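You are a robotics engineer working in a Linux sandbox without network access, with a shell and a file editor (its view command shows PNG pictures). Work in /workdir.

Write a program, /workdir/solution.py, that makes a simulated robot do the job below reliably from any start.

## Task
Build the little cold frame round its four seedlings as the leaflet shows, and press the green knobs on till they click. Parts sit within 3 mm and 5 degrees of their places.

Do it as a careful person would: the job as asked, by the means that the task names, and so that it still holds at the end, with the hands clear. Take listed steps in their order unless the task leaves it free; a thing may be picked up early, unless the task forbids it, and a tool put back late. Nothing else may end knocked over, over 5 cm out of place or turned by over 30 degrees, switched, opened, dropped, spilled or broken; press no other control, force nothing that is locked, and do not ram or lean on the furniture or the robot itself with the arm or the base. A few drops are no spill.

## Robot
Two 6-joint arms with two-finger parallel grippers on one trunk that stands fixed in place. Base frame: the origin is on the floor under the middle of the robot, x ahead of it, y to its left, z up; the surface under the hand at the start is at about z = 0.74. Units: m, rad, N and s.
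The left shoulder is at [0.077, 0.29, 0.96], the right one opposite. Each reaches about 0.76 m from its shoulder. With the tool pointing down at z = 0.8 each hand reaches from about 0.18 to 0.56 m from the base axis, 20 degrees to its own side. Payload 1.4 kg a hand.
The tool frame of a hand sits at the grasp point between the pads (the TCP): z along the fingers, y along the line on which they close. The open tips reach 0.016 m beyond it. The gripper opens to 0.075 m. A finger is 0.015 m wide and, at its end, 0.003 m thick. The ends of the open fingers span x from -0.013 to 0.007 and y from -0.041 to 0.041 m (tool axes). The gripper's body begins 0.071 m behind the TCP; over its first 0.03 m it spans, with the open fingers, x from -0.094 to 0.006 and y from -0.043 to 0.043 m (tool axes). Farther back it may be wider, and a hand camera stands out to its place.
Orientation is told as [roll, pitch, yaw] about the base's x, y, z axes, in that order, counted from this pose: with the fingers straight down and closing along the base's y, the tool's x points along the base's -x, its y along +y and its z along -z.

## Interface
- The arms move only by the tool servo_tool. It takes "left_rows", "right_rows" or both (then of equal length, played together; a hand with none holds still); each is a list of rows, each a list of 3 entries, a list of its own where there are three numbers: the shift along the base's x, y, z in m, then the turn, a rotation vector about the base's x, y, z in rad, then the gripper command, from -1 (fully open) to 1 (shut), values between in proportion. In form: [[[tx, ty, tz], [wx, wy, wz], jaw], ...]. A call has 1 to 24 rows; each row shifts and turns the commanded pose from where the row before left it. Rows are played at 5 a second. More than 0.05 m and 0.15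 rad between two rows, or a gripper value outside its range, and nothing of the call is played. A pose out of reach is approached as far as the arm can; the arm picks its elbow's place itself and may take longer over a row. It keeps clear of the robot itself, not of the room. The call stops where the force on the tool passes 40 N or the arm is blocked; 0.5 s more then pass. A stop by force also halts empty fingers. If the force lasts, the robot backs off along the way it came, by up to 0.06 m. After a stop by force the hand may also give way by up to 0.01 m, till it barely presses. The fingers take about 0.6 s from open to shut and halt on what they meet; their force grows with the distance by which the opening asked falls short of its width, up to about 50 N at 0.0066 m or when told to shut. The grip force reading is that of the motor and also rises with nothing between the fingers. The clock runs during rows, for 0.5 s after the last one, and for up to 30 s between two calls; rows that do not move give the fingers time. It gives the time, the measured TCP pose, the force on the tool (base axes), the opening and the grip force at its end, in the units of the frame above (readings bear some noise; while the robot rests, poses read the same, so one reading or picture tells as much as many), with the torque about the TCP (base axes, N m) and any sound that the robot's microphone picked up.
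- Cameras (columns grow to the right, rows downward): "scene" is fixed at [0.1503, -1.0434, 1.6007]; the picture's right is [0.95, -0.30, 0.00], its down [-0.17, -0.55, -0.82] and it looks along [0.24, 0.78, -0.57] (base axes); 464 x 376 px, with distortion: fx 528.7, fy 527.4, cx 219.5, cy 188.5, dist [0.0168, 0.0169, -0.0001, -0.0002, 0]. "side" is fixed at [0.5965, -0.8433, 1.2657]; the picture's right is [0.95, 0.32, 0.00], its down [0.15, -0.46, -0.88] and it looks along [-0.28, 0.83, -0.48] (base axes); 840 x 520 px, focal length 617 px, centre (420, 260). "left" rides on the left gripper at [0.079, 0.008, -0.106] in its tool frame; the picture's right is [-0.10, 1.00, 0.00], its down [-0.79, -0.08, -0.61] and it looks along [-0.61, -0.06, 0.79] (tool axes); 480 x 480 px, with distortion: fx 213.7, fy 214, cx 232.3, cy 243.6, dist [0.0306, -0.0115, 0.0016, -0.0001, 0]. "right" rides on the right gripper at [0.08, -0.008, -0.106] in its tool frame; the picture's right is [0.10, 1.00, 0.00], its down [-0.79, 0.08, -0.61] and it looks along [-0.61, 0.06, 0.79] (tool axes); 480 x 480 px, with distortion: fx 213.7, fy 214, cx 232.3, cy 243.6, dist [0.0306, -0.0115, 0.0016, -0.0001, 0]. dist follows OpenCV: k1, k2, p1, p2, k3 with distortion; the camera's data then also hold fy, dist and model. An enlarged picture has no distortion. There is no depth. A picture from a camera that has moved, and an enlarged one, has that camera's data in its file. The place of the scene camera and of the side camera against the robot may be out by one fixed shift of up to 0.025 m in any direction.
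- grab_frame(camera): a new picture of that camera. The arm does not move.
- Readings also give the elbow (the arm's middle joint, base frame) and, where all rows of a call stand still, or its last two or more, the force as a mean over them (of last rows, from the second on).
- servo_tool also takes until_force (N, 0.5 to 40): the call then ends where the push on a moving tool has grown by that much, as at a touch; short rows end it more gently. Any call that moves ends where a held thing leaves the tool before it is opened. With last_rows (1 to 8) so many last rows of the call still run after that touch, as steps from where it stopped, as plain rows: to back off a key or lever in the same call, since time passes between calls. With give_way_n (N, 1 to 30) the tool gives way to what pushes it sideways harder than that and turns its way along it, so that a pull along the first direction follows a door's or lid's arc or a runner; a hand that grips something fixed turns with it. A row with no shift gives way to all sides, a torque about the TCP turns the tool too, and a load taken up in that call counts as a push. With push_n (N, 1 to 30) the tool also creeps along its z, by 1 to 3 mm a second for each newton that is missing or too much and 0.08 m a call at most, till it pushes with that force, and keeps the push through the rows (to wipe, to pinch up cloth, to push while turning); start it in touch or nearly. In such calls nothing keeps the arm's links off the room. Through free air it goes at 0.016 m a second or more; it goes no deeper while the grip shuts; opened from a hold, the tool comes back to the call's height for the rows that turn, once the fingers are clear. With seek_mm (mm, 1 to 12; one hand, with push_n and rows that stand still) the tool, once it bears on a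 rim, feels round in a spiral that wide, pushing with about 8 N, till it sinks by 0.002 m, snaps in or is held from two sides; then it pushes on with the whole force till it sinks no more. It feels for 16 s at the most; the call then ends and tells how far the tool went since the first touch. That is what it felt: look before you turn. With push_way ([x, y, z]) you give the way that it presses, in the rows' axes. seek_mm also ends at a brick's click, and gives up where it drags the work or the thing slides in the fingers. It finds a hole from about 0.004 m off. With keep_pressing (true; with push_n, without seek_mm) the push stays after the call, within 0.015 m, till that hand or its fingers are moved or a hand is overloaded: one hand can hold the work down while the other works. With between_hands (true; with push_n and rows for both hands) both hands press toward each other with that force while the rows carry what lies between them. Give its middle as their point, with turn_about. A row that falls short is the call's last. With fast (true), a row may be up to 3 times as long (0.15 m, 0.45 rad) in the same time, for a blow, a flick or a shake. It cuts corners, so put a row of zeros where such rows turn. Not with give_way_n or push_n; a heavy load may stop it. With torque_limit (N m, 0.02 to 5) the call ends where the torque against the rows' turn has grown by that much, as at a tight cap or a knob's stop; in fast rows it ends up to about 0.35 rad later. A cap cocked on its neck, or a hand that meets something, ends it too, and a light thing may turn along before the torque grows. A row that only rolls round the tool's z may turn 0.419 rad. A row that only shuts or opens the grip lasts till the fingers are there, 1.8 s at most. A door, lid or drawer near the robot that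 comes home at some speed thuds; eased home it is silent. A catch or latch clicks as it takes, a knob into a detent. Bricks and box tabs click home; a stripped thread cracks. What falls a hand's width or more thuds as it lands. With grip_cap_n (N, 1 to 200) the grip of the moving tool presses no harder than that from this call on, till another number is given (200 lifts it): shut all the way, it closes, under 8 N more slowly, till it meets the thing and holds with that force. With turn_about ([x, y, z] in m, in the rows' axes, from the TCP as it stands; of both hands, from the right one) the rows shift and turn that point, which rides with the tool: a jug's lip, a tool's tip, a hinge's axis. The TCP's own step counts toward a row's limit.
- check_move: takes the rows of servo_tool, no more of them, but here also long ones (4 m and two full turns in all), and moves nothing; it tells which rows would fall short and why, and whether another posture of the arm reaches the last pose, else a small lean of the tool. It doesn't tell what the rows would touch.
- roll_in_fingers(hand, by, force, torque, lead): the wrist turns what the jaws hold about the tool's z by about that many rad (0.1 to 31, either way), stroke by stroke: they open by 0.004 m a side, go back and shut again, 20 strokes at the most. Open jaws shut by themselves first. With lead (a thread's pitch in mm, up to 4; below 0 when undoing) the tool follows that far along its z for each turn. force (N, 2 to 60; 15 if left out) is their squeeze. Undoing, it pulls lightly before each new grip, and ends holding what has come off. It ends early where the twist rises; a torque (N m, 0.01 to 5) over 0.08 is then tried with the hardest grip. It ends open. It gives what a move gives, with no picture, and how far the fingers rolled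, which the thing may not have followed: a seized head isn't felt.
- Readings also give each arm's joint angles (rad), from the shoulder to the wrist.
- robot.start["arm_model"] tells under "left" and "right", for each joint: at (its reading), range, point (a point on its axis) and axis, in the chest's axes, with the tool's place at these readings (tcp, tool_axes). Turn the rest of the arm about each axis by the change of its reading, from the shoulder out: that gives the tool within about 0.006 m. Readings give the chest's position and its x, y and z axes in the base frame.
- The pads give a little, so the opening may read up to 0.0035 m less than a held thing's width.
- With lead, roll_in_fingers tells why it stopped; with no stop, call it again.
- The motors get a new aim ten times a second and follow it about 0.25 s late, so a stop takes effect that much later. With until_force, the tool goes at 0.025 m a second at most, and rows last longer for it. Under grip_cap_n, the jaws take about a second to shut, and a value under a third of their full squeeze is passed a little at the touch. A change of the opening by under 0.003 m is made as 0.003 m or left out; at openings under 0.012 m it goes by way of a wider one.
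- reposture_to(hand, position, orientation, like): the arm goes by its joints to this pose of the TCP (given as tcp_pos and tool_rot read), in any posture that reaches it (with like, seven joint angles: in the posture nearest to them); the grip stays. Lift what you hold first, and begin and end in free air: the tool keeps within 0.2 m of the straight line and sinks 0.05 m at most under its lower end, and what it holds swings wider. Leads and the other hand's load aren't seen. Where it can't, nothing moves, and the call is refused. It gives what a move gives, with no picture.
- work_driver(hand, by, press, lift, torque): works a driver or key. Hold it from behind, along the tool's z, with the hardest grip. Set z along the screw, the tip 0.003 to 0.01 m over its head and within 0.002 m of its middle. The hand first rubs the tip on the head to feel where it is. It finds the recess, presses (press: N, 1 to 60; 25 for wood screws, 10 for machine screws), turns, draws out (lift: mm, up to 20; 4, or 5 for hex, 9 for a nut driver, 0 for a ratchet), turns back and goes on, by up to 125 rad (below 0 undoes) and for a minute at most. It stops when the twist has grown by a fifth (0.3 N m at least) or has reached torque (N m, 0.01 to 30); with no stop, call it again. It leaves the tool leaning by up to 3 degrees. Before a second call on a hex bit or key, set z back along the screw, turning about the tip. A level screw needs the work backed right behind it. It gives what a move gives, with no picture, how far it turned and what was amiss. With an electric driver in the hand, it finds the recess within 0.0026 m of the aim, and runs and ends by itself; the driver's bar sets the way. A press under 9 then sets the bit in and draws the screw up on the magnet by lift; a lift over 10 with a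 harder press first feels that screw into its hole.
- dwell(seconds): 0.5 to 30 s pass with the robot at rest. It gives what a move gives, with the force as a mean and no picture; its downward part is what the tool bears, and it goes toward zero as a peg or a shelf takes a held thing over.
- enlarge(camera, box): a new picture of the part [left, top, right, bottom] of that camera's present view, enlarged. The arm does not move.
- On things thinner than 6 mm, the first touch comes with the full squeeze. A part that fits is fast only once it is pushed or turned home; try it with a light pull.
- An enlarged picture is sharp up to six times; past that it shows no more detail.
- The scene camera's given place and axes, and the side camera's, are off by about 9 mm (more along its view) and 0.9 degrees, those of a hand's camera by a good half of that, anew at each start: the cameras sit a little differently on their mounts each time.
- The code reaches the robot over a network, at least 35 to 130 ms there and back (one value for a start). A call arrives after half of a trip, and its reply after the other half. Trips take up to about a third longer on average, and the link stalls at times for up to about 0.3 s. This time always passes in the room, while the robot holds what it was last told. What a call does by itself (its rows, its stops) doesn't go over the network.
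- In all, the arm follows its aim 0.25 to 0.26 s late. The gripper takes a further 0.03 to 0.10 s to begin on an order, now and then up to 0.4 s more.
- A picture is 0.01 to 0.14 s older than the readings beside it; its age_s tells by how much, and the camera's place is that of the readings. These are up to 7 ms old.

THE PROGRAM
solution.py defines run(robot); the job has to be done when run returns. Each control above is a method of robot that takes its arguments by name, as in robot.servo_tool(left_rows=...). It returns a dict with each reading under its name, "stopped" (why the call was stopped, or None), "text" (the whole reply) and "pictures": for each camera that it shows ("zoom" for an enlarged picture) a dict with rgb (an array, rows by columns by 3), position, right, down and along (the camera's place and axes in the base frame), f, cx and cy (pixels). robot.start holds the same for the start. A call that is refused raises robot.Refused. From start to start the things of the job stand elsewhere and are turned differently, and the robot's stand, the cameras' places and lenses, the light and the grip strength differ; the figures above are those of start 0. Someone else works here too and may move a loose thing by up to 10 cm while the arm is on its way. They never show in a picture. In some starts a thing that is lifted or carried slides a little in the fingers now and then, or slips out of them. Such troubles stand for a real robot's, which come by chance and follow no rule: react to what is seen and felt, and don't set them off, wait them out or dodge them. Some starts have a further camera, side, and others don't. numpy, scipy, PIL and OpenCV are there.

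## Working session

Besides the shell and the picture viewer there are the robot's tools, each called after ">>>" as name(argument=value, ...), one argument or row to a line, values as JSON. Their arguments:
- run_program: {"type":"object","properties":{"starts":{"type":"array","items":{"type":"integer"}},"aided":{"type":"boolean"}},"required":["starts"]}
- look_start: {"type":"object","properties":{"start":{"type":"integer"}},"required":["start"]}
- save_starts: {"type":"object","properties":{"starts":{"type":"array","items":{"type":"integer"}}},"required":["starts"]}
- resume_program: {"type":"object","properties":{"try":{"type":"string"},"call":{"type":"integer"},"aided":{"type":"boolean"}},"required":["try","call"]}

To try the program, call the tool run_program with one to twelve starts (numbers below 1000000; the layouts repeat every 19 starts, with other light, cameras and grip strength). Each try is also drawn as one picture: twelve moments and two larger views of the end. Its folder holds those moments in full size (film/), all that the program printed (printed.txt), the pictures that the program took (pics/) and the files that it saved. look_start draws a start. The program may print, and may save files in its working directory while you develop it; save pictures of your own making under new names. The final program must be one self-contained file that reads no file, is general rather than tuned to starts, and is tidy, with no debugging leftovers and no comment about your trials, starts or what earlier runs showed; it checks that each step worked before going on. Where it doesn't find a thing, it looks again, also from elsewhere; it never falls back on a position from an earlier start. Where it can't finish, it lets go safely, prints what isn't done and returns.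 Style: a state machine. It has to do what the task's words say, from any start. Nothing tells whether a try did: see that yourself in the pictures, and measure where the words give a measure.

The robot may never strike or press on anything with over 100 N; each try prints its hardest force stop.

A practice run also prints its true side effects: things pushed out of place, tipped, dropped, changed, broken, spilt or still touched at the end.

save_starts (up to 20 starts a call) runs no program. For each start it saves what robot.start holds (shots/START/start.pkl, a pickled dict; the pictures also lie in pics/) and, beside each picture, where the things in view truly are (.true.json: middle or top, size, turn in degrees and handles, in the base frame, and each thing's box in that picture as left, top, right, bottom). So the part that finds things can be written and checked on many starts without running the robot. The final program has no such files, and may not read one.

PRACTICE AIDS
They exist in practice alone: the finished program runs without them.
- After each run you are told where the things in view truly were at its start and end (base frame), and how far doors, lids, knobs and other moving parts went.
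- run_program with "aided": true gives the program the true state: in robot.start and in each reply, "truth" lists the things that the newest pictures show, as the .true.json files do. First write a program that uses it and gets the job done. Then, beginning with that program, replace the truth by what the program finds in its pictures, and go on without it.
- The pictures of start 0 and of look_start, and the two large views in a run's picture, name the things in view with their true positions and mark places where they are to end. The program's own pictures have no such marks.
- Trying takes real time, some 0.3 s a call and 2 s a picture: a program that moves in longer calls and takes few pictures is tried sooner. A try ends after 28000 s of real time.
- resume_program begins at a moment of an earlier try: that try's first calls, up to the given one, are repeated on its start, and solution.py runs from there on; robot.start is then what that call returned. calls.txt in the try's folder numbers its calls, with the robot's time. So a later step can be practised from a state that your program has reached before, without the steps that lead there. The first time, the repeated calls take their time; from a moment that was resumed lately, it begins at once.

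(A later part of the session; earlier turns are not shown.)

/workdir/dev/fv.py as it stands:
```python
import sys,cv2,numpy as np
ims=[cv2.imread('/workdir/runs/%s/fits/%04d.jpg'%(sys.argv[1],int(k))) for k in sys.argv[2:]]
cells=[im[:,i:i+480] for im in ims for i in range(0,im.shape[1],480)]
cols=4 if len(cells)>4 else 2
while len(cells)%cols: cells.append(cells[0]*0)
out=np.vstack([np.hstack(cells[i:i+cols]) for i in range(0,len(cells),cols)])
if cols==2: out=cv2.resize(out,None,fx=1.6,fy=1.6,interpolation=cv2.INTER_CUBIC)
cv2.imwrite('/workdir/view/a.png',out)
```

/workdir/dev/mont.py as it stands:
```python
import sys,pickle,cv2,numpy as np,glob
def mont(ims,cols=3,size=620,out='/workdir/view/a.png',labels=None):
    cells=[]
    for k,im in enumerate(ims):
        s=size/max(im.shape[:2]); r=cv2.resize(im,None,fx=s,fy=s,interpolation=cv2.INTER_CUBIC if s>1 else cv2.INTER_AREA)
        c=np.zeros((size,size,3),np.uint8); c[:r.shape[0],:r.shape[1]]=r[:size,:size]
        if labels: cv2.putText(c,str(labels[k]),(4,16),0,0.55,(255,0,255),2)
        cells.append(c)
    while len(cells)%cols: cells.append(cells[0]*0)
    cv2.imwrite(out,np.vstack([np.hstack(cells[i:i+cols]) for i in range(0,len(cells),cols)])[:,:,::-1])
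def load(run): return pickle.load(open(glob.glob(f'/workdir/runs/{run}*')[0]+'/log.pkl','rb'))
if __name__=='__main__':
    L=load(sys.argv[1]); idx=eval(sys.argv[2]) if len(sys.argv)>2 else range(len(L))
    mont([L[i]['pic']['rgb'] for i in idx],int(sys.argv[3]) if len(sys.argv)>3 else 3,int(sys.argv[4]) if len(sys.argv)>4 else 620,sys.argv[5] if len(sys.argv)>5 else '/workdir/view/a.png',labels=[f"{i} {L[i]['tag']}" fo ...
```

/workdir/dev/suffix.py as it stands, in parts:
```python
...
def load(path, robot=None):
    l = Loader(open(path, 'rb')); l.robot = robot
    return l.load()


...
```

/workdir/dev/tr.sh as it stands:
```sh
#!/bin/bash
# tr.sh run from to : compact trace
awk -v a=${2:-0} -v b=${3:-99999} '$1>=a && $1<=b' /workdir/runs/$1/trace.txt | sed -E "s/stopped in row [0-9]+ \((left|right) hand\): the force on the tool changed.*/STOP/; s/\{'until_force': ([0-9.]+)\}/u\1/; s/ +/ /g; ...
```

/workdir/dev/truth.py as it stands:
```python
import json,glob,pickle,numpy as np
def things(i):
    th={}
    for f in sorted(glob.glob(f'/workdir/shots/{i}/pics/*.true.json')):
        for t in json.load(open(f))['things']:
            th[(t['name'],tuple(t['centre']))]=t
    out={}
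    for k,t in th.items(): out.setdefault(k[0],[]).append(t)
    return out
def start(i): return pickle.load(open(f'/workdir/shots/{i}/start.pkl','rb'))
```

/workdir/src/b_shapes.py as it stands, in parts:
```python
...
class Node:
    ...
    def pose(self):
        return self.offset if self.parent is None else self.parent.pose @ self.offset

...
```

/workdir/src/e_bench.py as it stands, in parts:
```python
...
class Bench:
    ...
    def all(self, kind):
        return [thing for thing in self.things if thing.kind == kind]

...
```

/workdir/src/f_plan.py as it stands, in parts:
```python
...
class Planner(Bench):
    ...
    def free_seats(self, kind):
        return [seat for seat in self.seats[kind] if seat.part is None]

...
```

View /workdir/view/a.png

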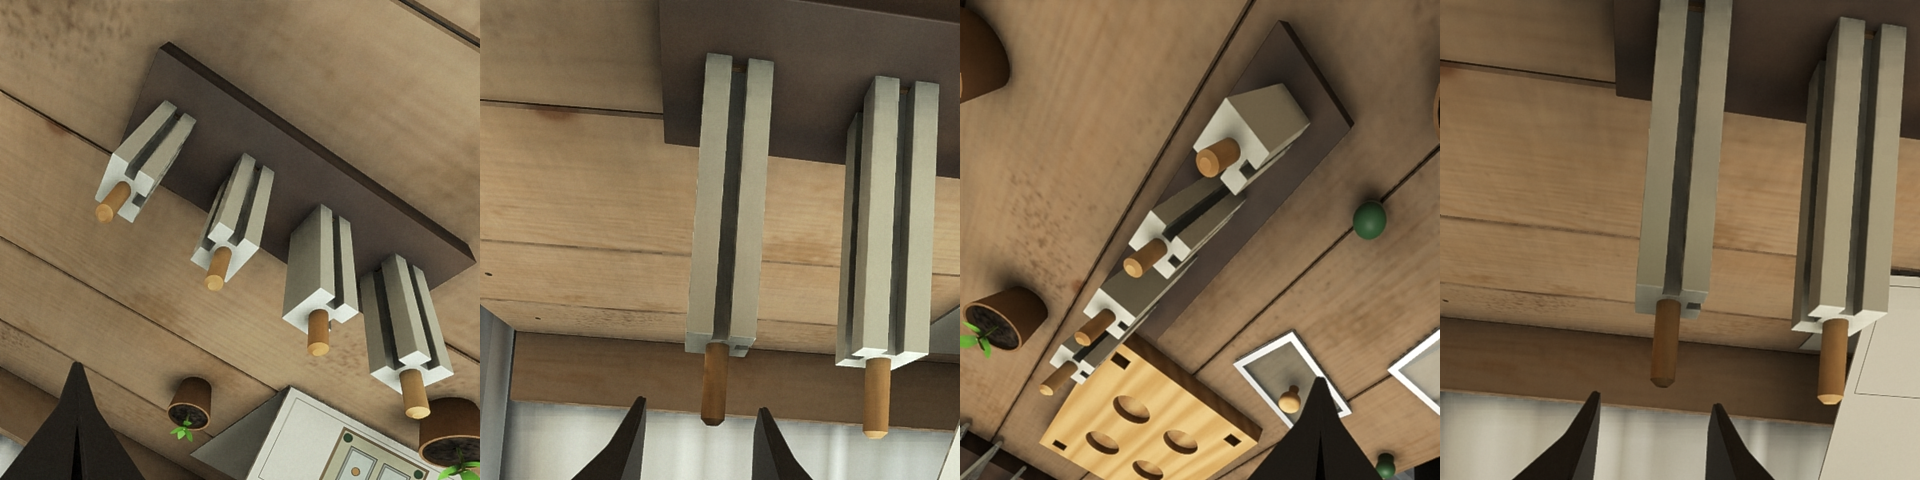

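```bash
cd /workdir/dev; W=130 bash tr.sh 017_start8 445 598 | grep -E " off |u8|seek" | sed -E "s/\{'push_n.*\}/seek/; s/w 3.*g [0-9.]+//" | awk '/ off /{l=$0; if(p){print l; p=0}; next} {if(l)print l; l=""; print; p=1}' | uniq | cut -c1-100 | head -44; echo; bash tr.sh 017_start13 | grep -E "STATE grasp" | awk '{k=$4" "$5" "$6; if(k!=l)print $1,k; l=k}' | tail -5;  bash tr.sh 017_start13 | grep -E "STATE (grasp|slide)" | sed -n '40,46p'; grep calibrate ../runs/017_start3/trace.txt | cut -c1-140
```

```text
459 off [-0.67 0.08 95.05] [ 0.09 0.28 -0.17] miss 0.7
460 l 4 rows u8 z 932.1 F [-1.9, 1.1, -2.3]  STOP
462 off [-2.11 0.02 92.3 ] [ 0.19 1.44 -0.25] miss 2.2
469 off [-0.83 -0.03 94.08] [-0.01 0.09 -0.22] miss 0.9
470 l 4 rows u8 z 931.4 F [-0.8, 1.3, -0.8]  STOP
472 off [-2. 0.07 91.55] [ 0.09 1.13 -0.24] miss 2.0
481 off [ 0.88 -0.04 95.25] [-0.05 -0.23 0.06] miss 0.9
482 l 4 rows u8 z 931.9 F [-0.9, 0.0, -1.2]  STOP
484 off [-0.2 -0.14 92.36] [0.05 1.25 0.08] miss 0.3
485 l 1 rows seek z 929.2 F [-0.8, 0.3, 6.8]  ['the left tool went sinc
486 l 4 rows u8 z 880.1 F [-1.6, 0.2, 3.0]  STOP
488 off [26.74 -1.91 42.64] [-0.81 -5.92 -0.04] miss 27.1
524 off [ 4.68 -0.21 96.67] [ 0.07 -0.95 -0.29] miss 4.7
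525 l 4 rows u8 z 846.8 F [0.3, -0.6, 0.6]  STOP
527 off [23.49 -0.39 9.28] [-0.11 -3.98 -1.05] miss 23.7
553 off [-0.32 0.12 94.71] [0.02 0.09 0.23] miss 0.5
554 l 4 rows u8 z 849.1 F [2.4, -0.9, 1.9]  
555 l 1 rows u8 z 844.4 F [0.8, 0.3, -0.9]  STOP
557 off [19.48 -1.97 0.97] [-0.23 -4.04 0.11] miss 19.7
570 off [ 0.71 -0.27 96.04] [ 0.24 -0.29 0.32] miss 0.9
571 l 4 rows u8 z 845.1 F [1.7, 0.2, 1.4]  
573 off [ 4.78 -1.14 -0.95] [ 0.13 -1.1 0.32] miss 5.0
574 l 1 rows seek z 843.0 F [-0.1, 0.0, 10.1]  ['the left tool went sin
576 off [ 6.42 -0.49 -1.73] [ 0.45 -2.03 0.5 ] miss 6.5
591 off [ 1.13 -0.14 95.81] [-0.13 -0.22 0.01] miss 1.1
592 l 4 rows u8 z 847.8 F [-1.0, 1.0, 1.9]  STOP
594 off [-0.48 0.82 -0.83] [-0.61 0.32 -0.28] miss 1.2

275 right post [
312 right post [391.87
357 right post [
411 left short pane
2173 left long pane
592 STATE slide
596 STATE grasp left short pane [517.43 312. 746.03] tilt 20
602 STATE slide
606 STATE grasp left short pane [515.35 309.77 746.46] tilt 20
623 STATE slide
627 STATE grasp left short pane [516.21 309.1 746.69] tilt 20
635 STATE slide
  12   10.0   calibrate [0.6 0.6]
  24   23.0   calibrate [2.1 1.9 2.5 1.3 1.  1.7 1.4]
  35   34.5   calibrate [2.1 1.9 2.5 1.3 1.  1.8 1.4 1.4 1.6]
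  55   51.2   calibrate [2.1 1.9 2.5 1.3 1.  1.7 1.4 2.1 1.4 1.5 2.1 0.8 2.8 2.3]
  56   57.7 TROUBLE the arms are not calibrated
```

```bash
cd /workdir/dev; bash tr.sh 017_start8 437 490 | grep " fit " | cut -c1-125 | sed -n '1,6p;14,30p'; python fv.py 017_start8 $(bash tr.sh 017_start8 481 484 | grep " fit " | awk '{print $3}')
```

```text
437 fit 117 measure short pane [0.76 0.85 0.57 0.79 0.29 0.75] base 0.9/0.1 hand 1.4/0.2 hand 0.7/0.3 short 0.8/0.4
439 fit 118 sight short pane [0.61 0.8 ] pane 0.8/0.2 hand 2.0/0.3 short 0.7/1.3
442 fit 119 sight short pane [0.61 0.79] pane 0.5/0.0 hand 1.6/0.3 short 0.1/0.2
445 fit 120 carry short pane [0.68] short 3.8/0.8
449 fit 121 measure short pane [0.65 0.97 0.78 0. 0.85 0.79] base 2.0/0.2 hand 0.8/0.3 hand 2.3/0.1 short 3.3/0.8
454 fit 122 measure short pane [0.64 0.95 0.76 0. 0.84 0.79] base 0.4/0.0 hand 1.6/0.2 hand 0.4/0.0 short 0.2/0.1
484 fit 130 measure short pane [0.64 0.95 0.78 0. 0.77 0.82] base 0.2/0.0 hand 1.6/0.1 hand 0.2/0.0 short 2.6/1.9
488 fit 131 measure short pane [0.32 0.88 0.77 0. 0.32 0.22] base 2.3/0.1 hand 0.8/0.7 hand 2.4/0.6 short 3.1/1.8
```

View /workdir/view/a.png

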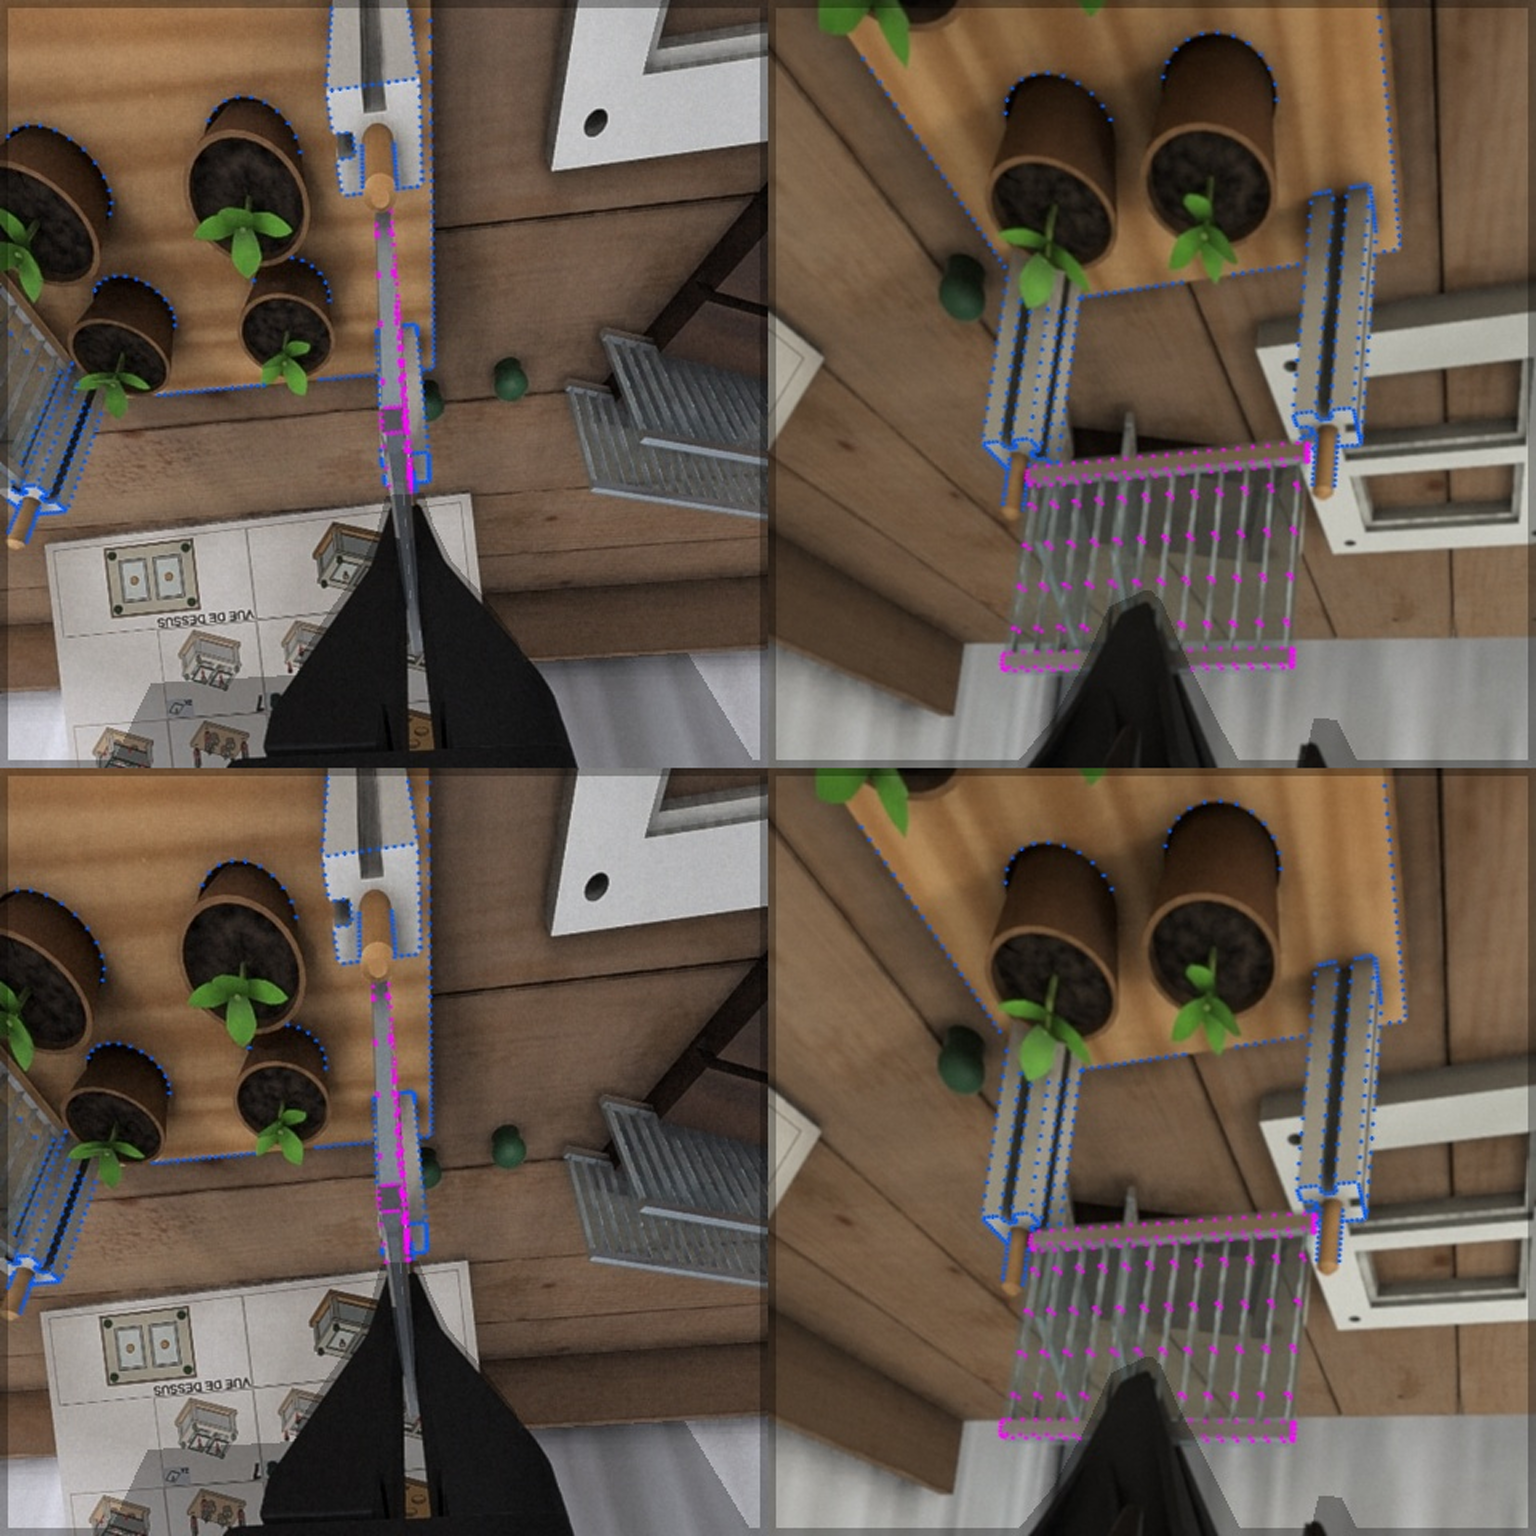

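```bash
cd /workdir/dev; bash tr.sh 017_start13 411 470 | grep -v "rows u12" | cut -c1-110 | head -24; grep -E "^(4[12][0-9]|43[0-5]) " ../runs/017_start13/glides.txt | awk '{m=sqrt($4*$4+$5*$5); if(m>5)print}'; python - <<'E'
from util import *
import os
name,k,job=load('/workdir/runs/017_start1/snaps/677.pkl')
print(name,[(t.pose[:3,3]*1000).round() for t in job.all('knob')],[(s.pose[:3,3]*1000).round() for s in job.free_seats('knob')])
print(os.listdir('/workdir/runs/017_start3/pics')[:8], len(os.listdir('/workdir/runs/017_start3/pics')))
E
grep spot ../runs/017_start*/trace.txt | grep -E "knob|pot \[|lid" | awk '{n=gsub(/\], \[/,"")+1; if(($5=="lid"&&n!=2)||($5!="lid"&&n!=4))print $1,$5,n}'
```

```text
411 fit 113 measure post [0.79 0.93 0. 0. 0.84] base 0.4/0.0 hand 0.6/0.1 hand 0.9/0.5 post 0.6/0.1
411 off [-0.03 0.22 0.53] [ 0.1 -0.04 -0.09] miss 0.3
411 STATE choose
411 STATE grasp left short pane [535.27 362.5 745.78] tilt 20
413 fit 114 sight short pane [0.77 0.87] pane 2.1/0.0 hand 1.1/0.1 short 0.1/0.2
417 fit 115 sight short pane [0.63 0.88] pane 0.2/0.0 hand 0.2/0.1 short 0.1/0.1
418 l 1 rows {'grip_cap_n': 200} z 830.4 F [-2.7, 0.4, -0.4] w 3.2 g 56.7 
418 STATE slide
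420 l 1 rows {} z 830.7 F [1.9, 1.8, -0.8] w 19.9 g 0.0 
422 fit 116 sight short pane [0.41 0.42] pane 1.6/1.7 hand 0.7/0.3 short 1.6/1.8
422 STATE choose
422 STATE grasp left short pane [506.73 318.1 745.85] tilt 20
424 fit 117 sight short pane [0.66 0.43] pane 6.8/0.3 hand 4.1/0.3 short 3.8/2.7
429 fit 118 sight short pane [0.51 0.78] pane 4.2/0.0 hand 2.8/0.3 short 0.1/2.1
432 fit 119 sight short pane [0.53 0.8 ] pane 1.1/0.0 hand 1.1/0.1 short 0.1/0.1
433 l 1 rows {'grip_cap_n': 200} z 831.4 F [-2.6, -0.3, -0.8] w 3.2 g 57.3 
433 STATE slide
435 l 1 rows {} z 830.7 F [1.8, -0.2, -0.5] w 19.9 g 0.0 
437 fit 120 sight short pane [0.32 0.33] pane 1.4/1.5 hand 1.2/0.4 short 1.6/3.6
437 STATE choose
437 STATE grasp left short pane [507.96 314.31 745.98] tilt 20
439 fit 121 sight short pane [0.52 0.36] pane 4.7/0.4 hand 3.0/0.4 short 1.5/2.4
444 fit 122 sight short pane [0.74 0.31] pane 3.3/0.1 hand 1.9/0.3 short 1.2/2.3
447 fit 123 sight short pane [0.69 0.38] pane 0.5/0.1 hand 0.5/0.2 short 0.1/1.0
414 -1 0 -2.03 -6.09 -37.55 9.96 0.71 -9.26 -3.05 -6.49 -36.54 7.26 -0.68 -12.25
419 -1 0 -27.63 -43.06 -0.0 -0.0 -0.0 437.86 -18.95 -38.38 -0.63 11.09 -33.45 423.95
425 -1 0 9.79 5.24 -36.13 -2.55 -6.1 -15.54 7.86 5.44 -32.88 -5.24 -2.35 -15.84
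434 -1 0 -11.95 -7.95 -0.11 0.0 0.0 36.06 -3.51 -4.46 -0.42 19.39 -32.01 8.46
give_up [array([401., 220., 871.]), array([531., 220., 870.]), array([581., 107., 740.]), array([579., 234., 740.])] [array([400.,  30., 870.]), array([530.,  30., 870.])]
['021_zoom.png', '012_zoom.json', '054_zoom.json', '013_zoom.json', '057_zoom.png', '008_zoom.png', '000_scene.png', '044_zoom.png'] 60
```

```bash
cd /workdir; wc -l src/*.py; cat src/g_job.py
```

```text
   91 src/a_geometry.py
  279 src/b_shapes.py
  203 src/c_vision.py
  294 src/d_arm.py
  230 src/e_bench.py
  254 src/f_plan.py
  305 src/g_job.py
 1656 total
from f_plan import *

# ----------------------------------------------------------------------------
# The job, as a state machine: each state is a method that returns the next one.
# ----------------------------------------------------------------------------

SLIDE_DOUBT = spread(2, 2, yaw=0.7)
MARKS = ('base', 'post', 'frame', 'knob', 'post rack', 'pane rack')
FOUND = 0.3


class Lost(Trouble):
    """A thing is not where it should be."""

    def __init__(self, thing):
        super().__init__(f'the {thing.kind} is not where it should be')
        self.thing = thing


def is_flat(thing):
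    return thing.kind not in ('pot', 'knob', 'lid')


def grip_doubt(thing, size=1.0):
    """How a held thing may lie otherwise between the pads."""
    sway = 0.2 if is_flat(thing) else size
    return spread(2 * size, 0.25, 2 * size, sway, 2 * size, sway, about=inverse(thing.offset))


def straighten(thing):
    """A flat thing lies flat between the pads: takes the rest out of its offset in the hand."""
    if is_flat(thing):
        tool = inverse(thing.offset)
        axis = np.eye(3)[abs(tool[:3, 1]).argmax()]
        axis *= axis @ tool[:3, 1] / abs(axis @ tool[:3, 1])
        thing.offset = inverse(stepped(tool, [*-axis * (axis @ tool[:3, 3]), *np.cross(tool[:3, 1], axis)]))


def foot_misses(thing, goal):
    """For the corners of the thing's foot: the way from where they would be at the goal to where they are."""
    corners = np.vstack(thing.shape.solids)
    foot = corners[corners[:, 2] < corners[:, 2].min() + 1 * MM] * ((1, 1, 1) if thing.shape.symmetry else (0, 0, 1))
    return carry(thing.pose, foot) - carry(goal, foot)


def level_miss(thing, goal):
    return norm(foot_misses(thing, goal)[:, :2]).max()


class Job(Planner):
    def __init__(self, robot):
        super().__init__(robot)
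        self.move, self.goal, self.trouble = None, None, None
        self.setbacks = collections.Counter()

    def run(self):
        state = self.wake
        while state:
            try:
                state = state()
            except Trouble as trouble:
                self.trouble = trouble
                state = self.give_up

    # Before the building.

    def wake(self):
        """Calibrates each arm by looking at the base from many postures."""
        for arm in self.arms:
            self.park(arm)
        sightings, tips = [], {}
        for arm in self.arms:
            self.find_base(arm)
            for count, _ in enumerate(self.tour(arm, self.varied_postures(arm, 7))):
                if arm not in tips and (seen := self.sight_fingers(arm)) is not None:
                    tips[arm] = seen
                view = self.look(arm, self.base.corners(), 25)
                pose = self.sight_base(view)
                if pose is not None:
                    pose = pose @ turn('z', np.pi * (pose[:2, 0] @ self.base.pose[:2, 0] < 0))
                    sightings.append((arm, arm.read_joints(), inverse(view.pose) @ pose))
                if sightings and count in (1, 6):
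                    misfits = self.calibrate(sightings, tips)
            self.park(arm)
        if len(tips) < 2 or (misfits < 6).sum() < 11:
            raise Trouble('the arms are not calibrated')
        return self.survey

    def half_table(self, arm):
        return grid(np.arange(0.24, 0.8, 0.04), np.arange(-0.1, 0.6, 0.04) * -arm.side, [TABLE])

    def find_base(self, arm):
        for _ in self.tour(arm, self.cover(arm, grid(np.arange(0.3, 0.6, 0.04), np.arange(-0.15, 0.3, 0.04), [TABLE]), 3)):
            pose = self.sight_base(self.look(arm))
            if pose is not None:
                self.base = self.base or Thing('base', upright(pose, TABLE + BOARD * MM))
                return
        raise Trouble('the base is not to be seen')

    def survey(self):
        """Finds everything on the table."""
        views = []
        for arm in self.arms:
            arm.opening = 0.0
            views += [self.look(arm) for _ in self.tour(arm, self.cover(arm, self.half_table(arm), 4))]
            self.park(arm)
        self.things = [self.base]
        for kind in STOCK:
            self.spot(kind, views)
        for rack in self.all('post rack') + self.all('pane rack'):
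            self.fill_rack(rack)
        self.lay_out_seats()
        return self.choose

    # One part after another.

    def choose(self):
        kind = next((kind for kind in self.seats if self.free_seats(kind)), None)
        if kind is None:
            return self.finish
        self.move = self.plan_slide(kind) or self.plan_move(kind)
        return self.grasp

    def reach(self, arm, tool, rise):
        """Takes the hand to a height above the tool pose."""
        postures = arm.posture(shift(z=np.array([0, rise])) @ tool)[0]
        self.make_way(arm, postures)
        self.travel(arm, postures[1])

    def observe(self, arms, thing, freedom, holder, points):
        """Fits the thing, and the holder with what is fixed to it, to new views of the points. Gives the two matching shares."""
        views = [self.look(arm, points, 25) for arm in arms]
        marks = [other for other in self.things if holder and other.rides_on(holder) and other is not thing and other.kind in MARKS]
        freedoms = {holder: SLIDE_DOUBT} if holder else {}
        freedoms.update({arm.hand: HAND_DOUBT for arm in arms if marks or thing is not arm.held})
        before = thing.offset
        shares = fit({**freedoms, thing: freedom}, [thing] + marks, views, self.things)
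        if shares[0] < FOUND:
            thing.offset = before
        return shares[0], shares[1:].max(initial=0)

    def sight(self, arms, thing, size=1.0):
        """Measures a thing that stands on the table or in its holder. Tells whether it is there."""
        return self.observe(arms, thing, size * holder_doubt(thing), thing.parent, thing.corners())[0] >= FOUND

    def grasp(self):
        arm, thing, grasp, seat = self.move
        handling = HANDLING[thing.kind]
        arm.opening = handling.width + 2 * PICK_GAP
        self.reach(arm, standing(thing.pose) @ grasp, handling.lift)
        eyes = [arm]
        if not self.sight(eyes, thing):
            eyes = [arm, self.other(arm)]
            self.watch(eyes[1], thing.corners(), 40 * DEG)
            if not self.sight(eyes, thing):
                raise Lost(thing)
        for _ in range(3):
            arm.bring(standing(thing.pose) @ grasp, until_force=12)
            self.sight(eyes, thing, 0.4)
            if norm((standing(thing.pose) @ grasp - arm.hand.pose)[:3, 3] * (1, 1, 0.7)) < 1.8 * MM:
                break
        off = untwist(inverse(arm.hand.pose) @ thing.pose @ grasp)
        arm.grip(0.0, grip_cap_n=handling.squeeze)
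        self.check_hold(arm, thing)
        if seat.hover is None:
            return self.slide
        thing.parent, thing.offset = arm.hand, twist(off * (1, 0, 1, 1, 1, 1)) @ inverse(grasp)
        arm.held, arm.clicked = thing, False
        arm.rise(handling.lift)
        return self.carry

    def slide(self):
        arm, handle, grasp, seat = self.move
        holder = handle.parent or handle
        start = standing(handle.pose)
        moves = stepped(start, np.linspace(0, 1, 9)[1:, None] * step_between(start, seat.pose)) @ inverse(start)
        arm.glide(step_between(arm.hand.pose, moves @ arm.hand.pose))
        holder.offset = moves[-1] @ holder.offset
        arm.grip(HANDLING[handle.kind].width + 2 * PICK_GAP)
        arm.rise(HANDLING[handle.kind].lift)
        self.sight([arm], handle)
        return self.choose

    def check_hold(self, arm, thing):
        if abs(arm.read('width') + 1.5 * MM - HANDLING[thing.kind].width) > 3.5 * MM or arm.read('width') < 1.5 * MM:
            raise Lost(thing)

    def carry(self):
        arm, thing, _, seat = self.move
        handling = HANDLING[thing.kind]
        self.check_hold(arm, thing)
        straighten(thing)
        self.observe([arm], thing, grip_doubt(thing), None, thing.corners())
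        goals = turn('z', np.array(handling.turns) * 2 * np.pi / handling.grasps.shape[1])
        costs = rate(arm, seat.pose @ goals @ inverse(thing.offset), seat.hover, handling.width + 2 * RELEASE_GAP, self.fixtures(thing))
        if not np.isfinite(costs.min()):
            raise Trouble(f'the {thing.kind} can not be brought to its place as it is held')
        self.goal = Node(goals[costs.argmin()], seat)
        self.reach(arm, self.goal.pose @ inverse(thing.offset), seat.hover)
        if seat.parent:
            self.watch(self.other(arm), self.scene_points(), 35 * DEG, (arm.hand.pose @ arm.mount)[:3, 3] - seat.pose[:3, 3])
        return self.insert

    def scene_points(self):
        """Corners of a box around the seat and the part that hangs over it."""
        thing, seat = self.move.thing, self.move.seat
        corners = np.vstack(thing.shape.solids)
        half = np.maximum(abs(corners[:, :2]).max(0) + 0.012, 0.055 if thing.kind == 'knob' else 0.04)
        return carry(self.goal.pose, block(*half, (-0.01, seat.entry + min(corners[:, 2].max(), 0.05))))

    def measure(self, size=1.0):
        """Measures the part against its seat, with the cameras of both hands. Gives its matching share."""
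        arm, thing, _, seat = self.move
        if arm.held:
            self.check_hold(arm, thing)
            straighten(thing)
        freedom = grip_doubt(thing, size) if arm.held else spread(1, 1, 1, 1, 1, 1 * bool(thing.shape.symmetry))
        points = np.vstack([self.scene_points(), thing.corners()])
        share, holder_share = self.observe(self.arms if seat.parent else [arm], thing, freedom, seat.parent, points)
        if seat.parent and holder_share < FOUND:
            raise Lost(seat.parent)
        return share

    def align(self, height, tolerance):
        """Brings the held part to a height above its seat."""
        arm, thing, _, seat = self.move
        for attempt in range(7):
            goal = shift(z=height) @ self.goal.pose
            if abs((thing.pose - goal)[2, 3]) < 2 * MM and level_miss(thing, goal) < tolerance * (1 + 0.1 * attempt):
                return
            arm.bring(goal @ inverse(thing.offset), until_force=10)
            self.measure(0.5)

    def height(self):
        """How far the part's foot is above its seat, at the highest."""
        return foot_misses(self.move.thing, self.goal.pose)[:, 2].max()

    def lower(self):
        """Lets the part down till it rests. Tells whether it has entered its seat."""
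        arm, thing, _, seat = self.move
        for _ in range(2):
            if self.height() < 1 * MM or arm.rise(-self.height() - 3 * MM, until_force=8):
                break
        self.measure(0.7)
        return self.height() < HANDLING[thing.kind].home and level_miss(thing, self.goal.pose) < 4 * MM

    def insert(self):
        arm, thing, _, seat = self.move
        self.measure()
        if 'pane' in thing.kind:
            self.align(seat.hover, 1.5 * MM)
        for attempt in range(8):
            self.align(seat.entry + 3 * MM, 1.0 * MM if seat.parent and thing.kind != 'pot' else 1.4 * MM)
            entered = self.lower()
            if not entered and attempt % 3 == 2:
                arm.push(6, 1, seek_mm=3)
                entered = self.lower()
            if entered:
                return self.press if seat in self.seats['knob'] else self.release
            arm.rise(seat.entry + 5 * MM - self.height())
            self.measure()
        raise Trouble(f'the {thing.kind} does not go in')

    def press(self):
        """Pushes the knob down, harder and harder, till it clicks."""
        arm = self.move.arm
        for force in (12, 20, 26, 30, 30):
            if not arm.clicked:
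                arm.push(force, 10)
        arm.push(1, 6)
        if not arm.clicked:
            raise Trouble('the knob does not click')
        return self.release

    def release(self):
        arm, thing, _, seat = self.move
        arm.grip(HANDLING[thing.kind].width + 2 * RELEASE_GAP)
        arm.held = None
        thing.ride(seat.parent)
        arm.rise(min(seat.hover, 0.06))
        return self.verify

    def verify(self):
        arm, thing, _, seat = self.move
        thing.offset = seat.offset @ self.goal.offset
        share = self.measure()
        miss = untwist(inverse(self.goal.pose) @ thing.pose)
        if norm(miss[:3]) > 6 * MM or norm(miss[3:]) > 6 * DEG or share < 0.2:
            raise Trouble(f'the {thing.kind} is not in its place')
        if seat in self.seats[thing.kind]:
            seat.part = thing
        return self.choose

    def give_up(self):
        print(f'Stopped: {self.trouble}.')
        return None

    def finish(self):
        for arm in self.arms:
            self.park(arm)
        return None


def run(robot):
    Job(robot).run()
```

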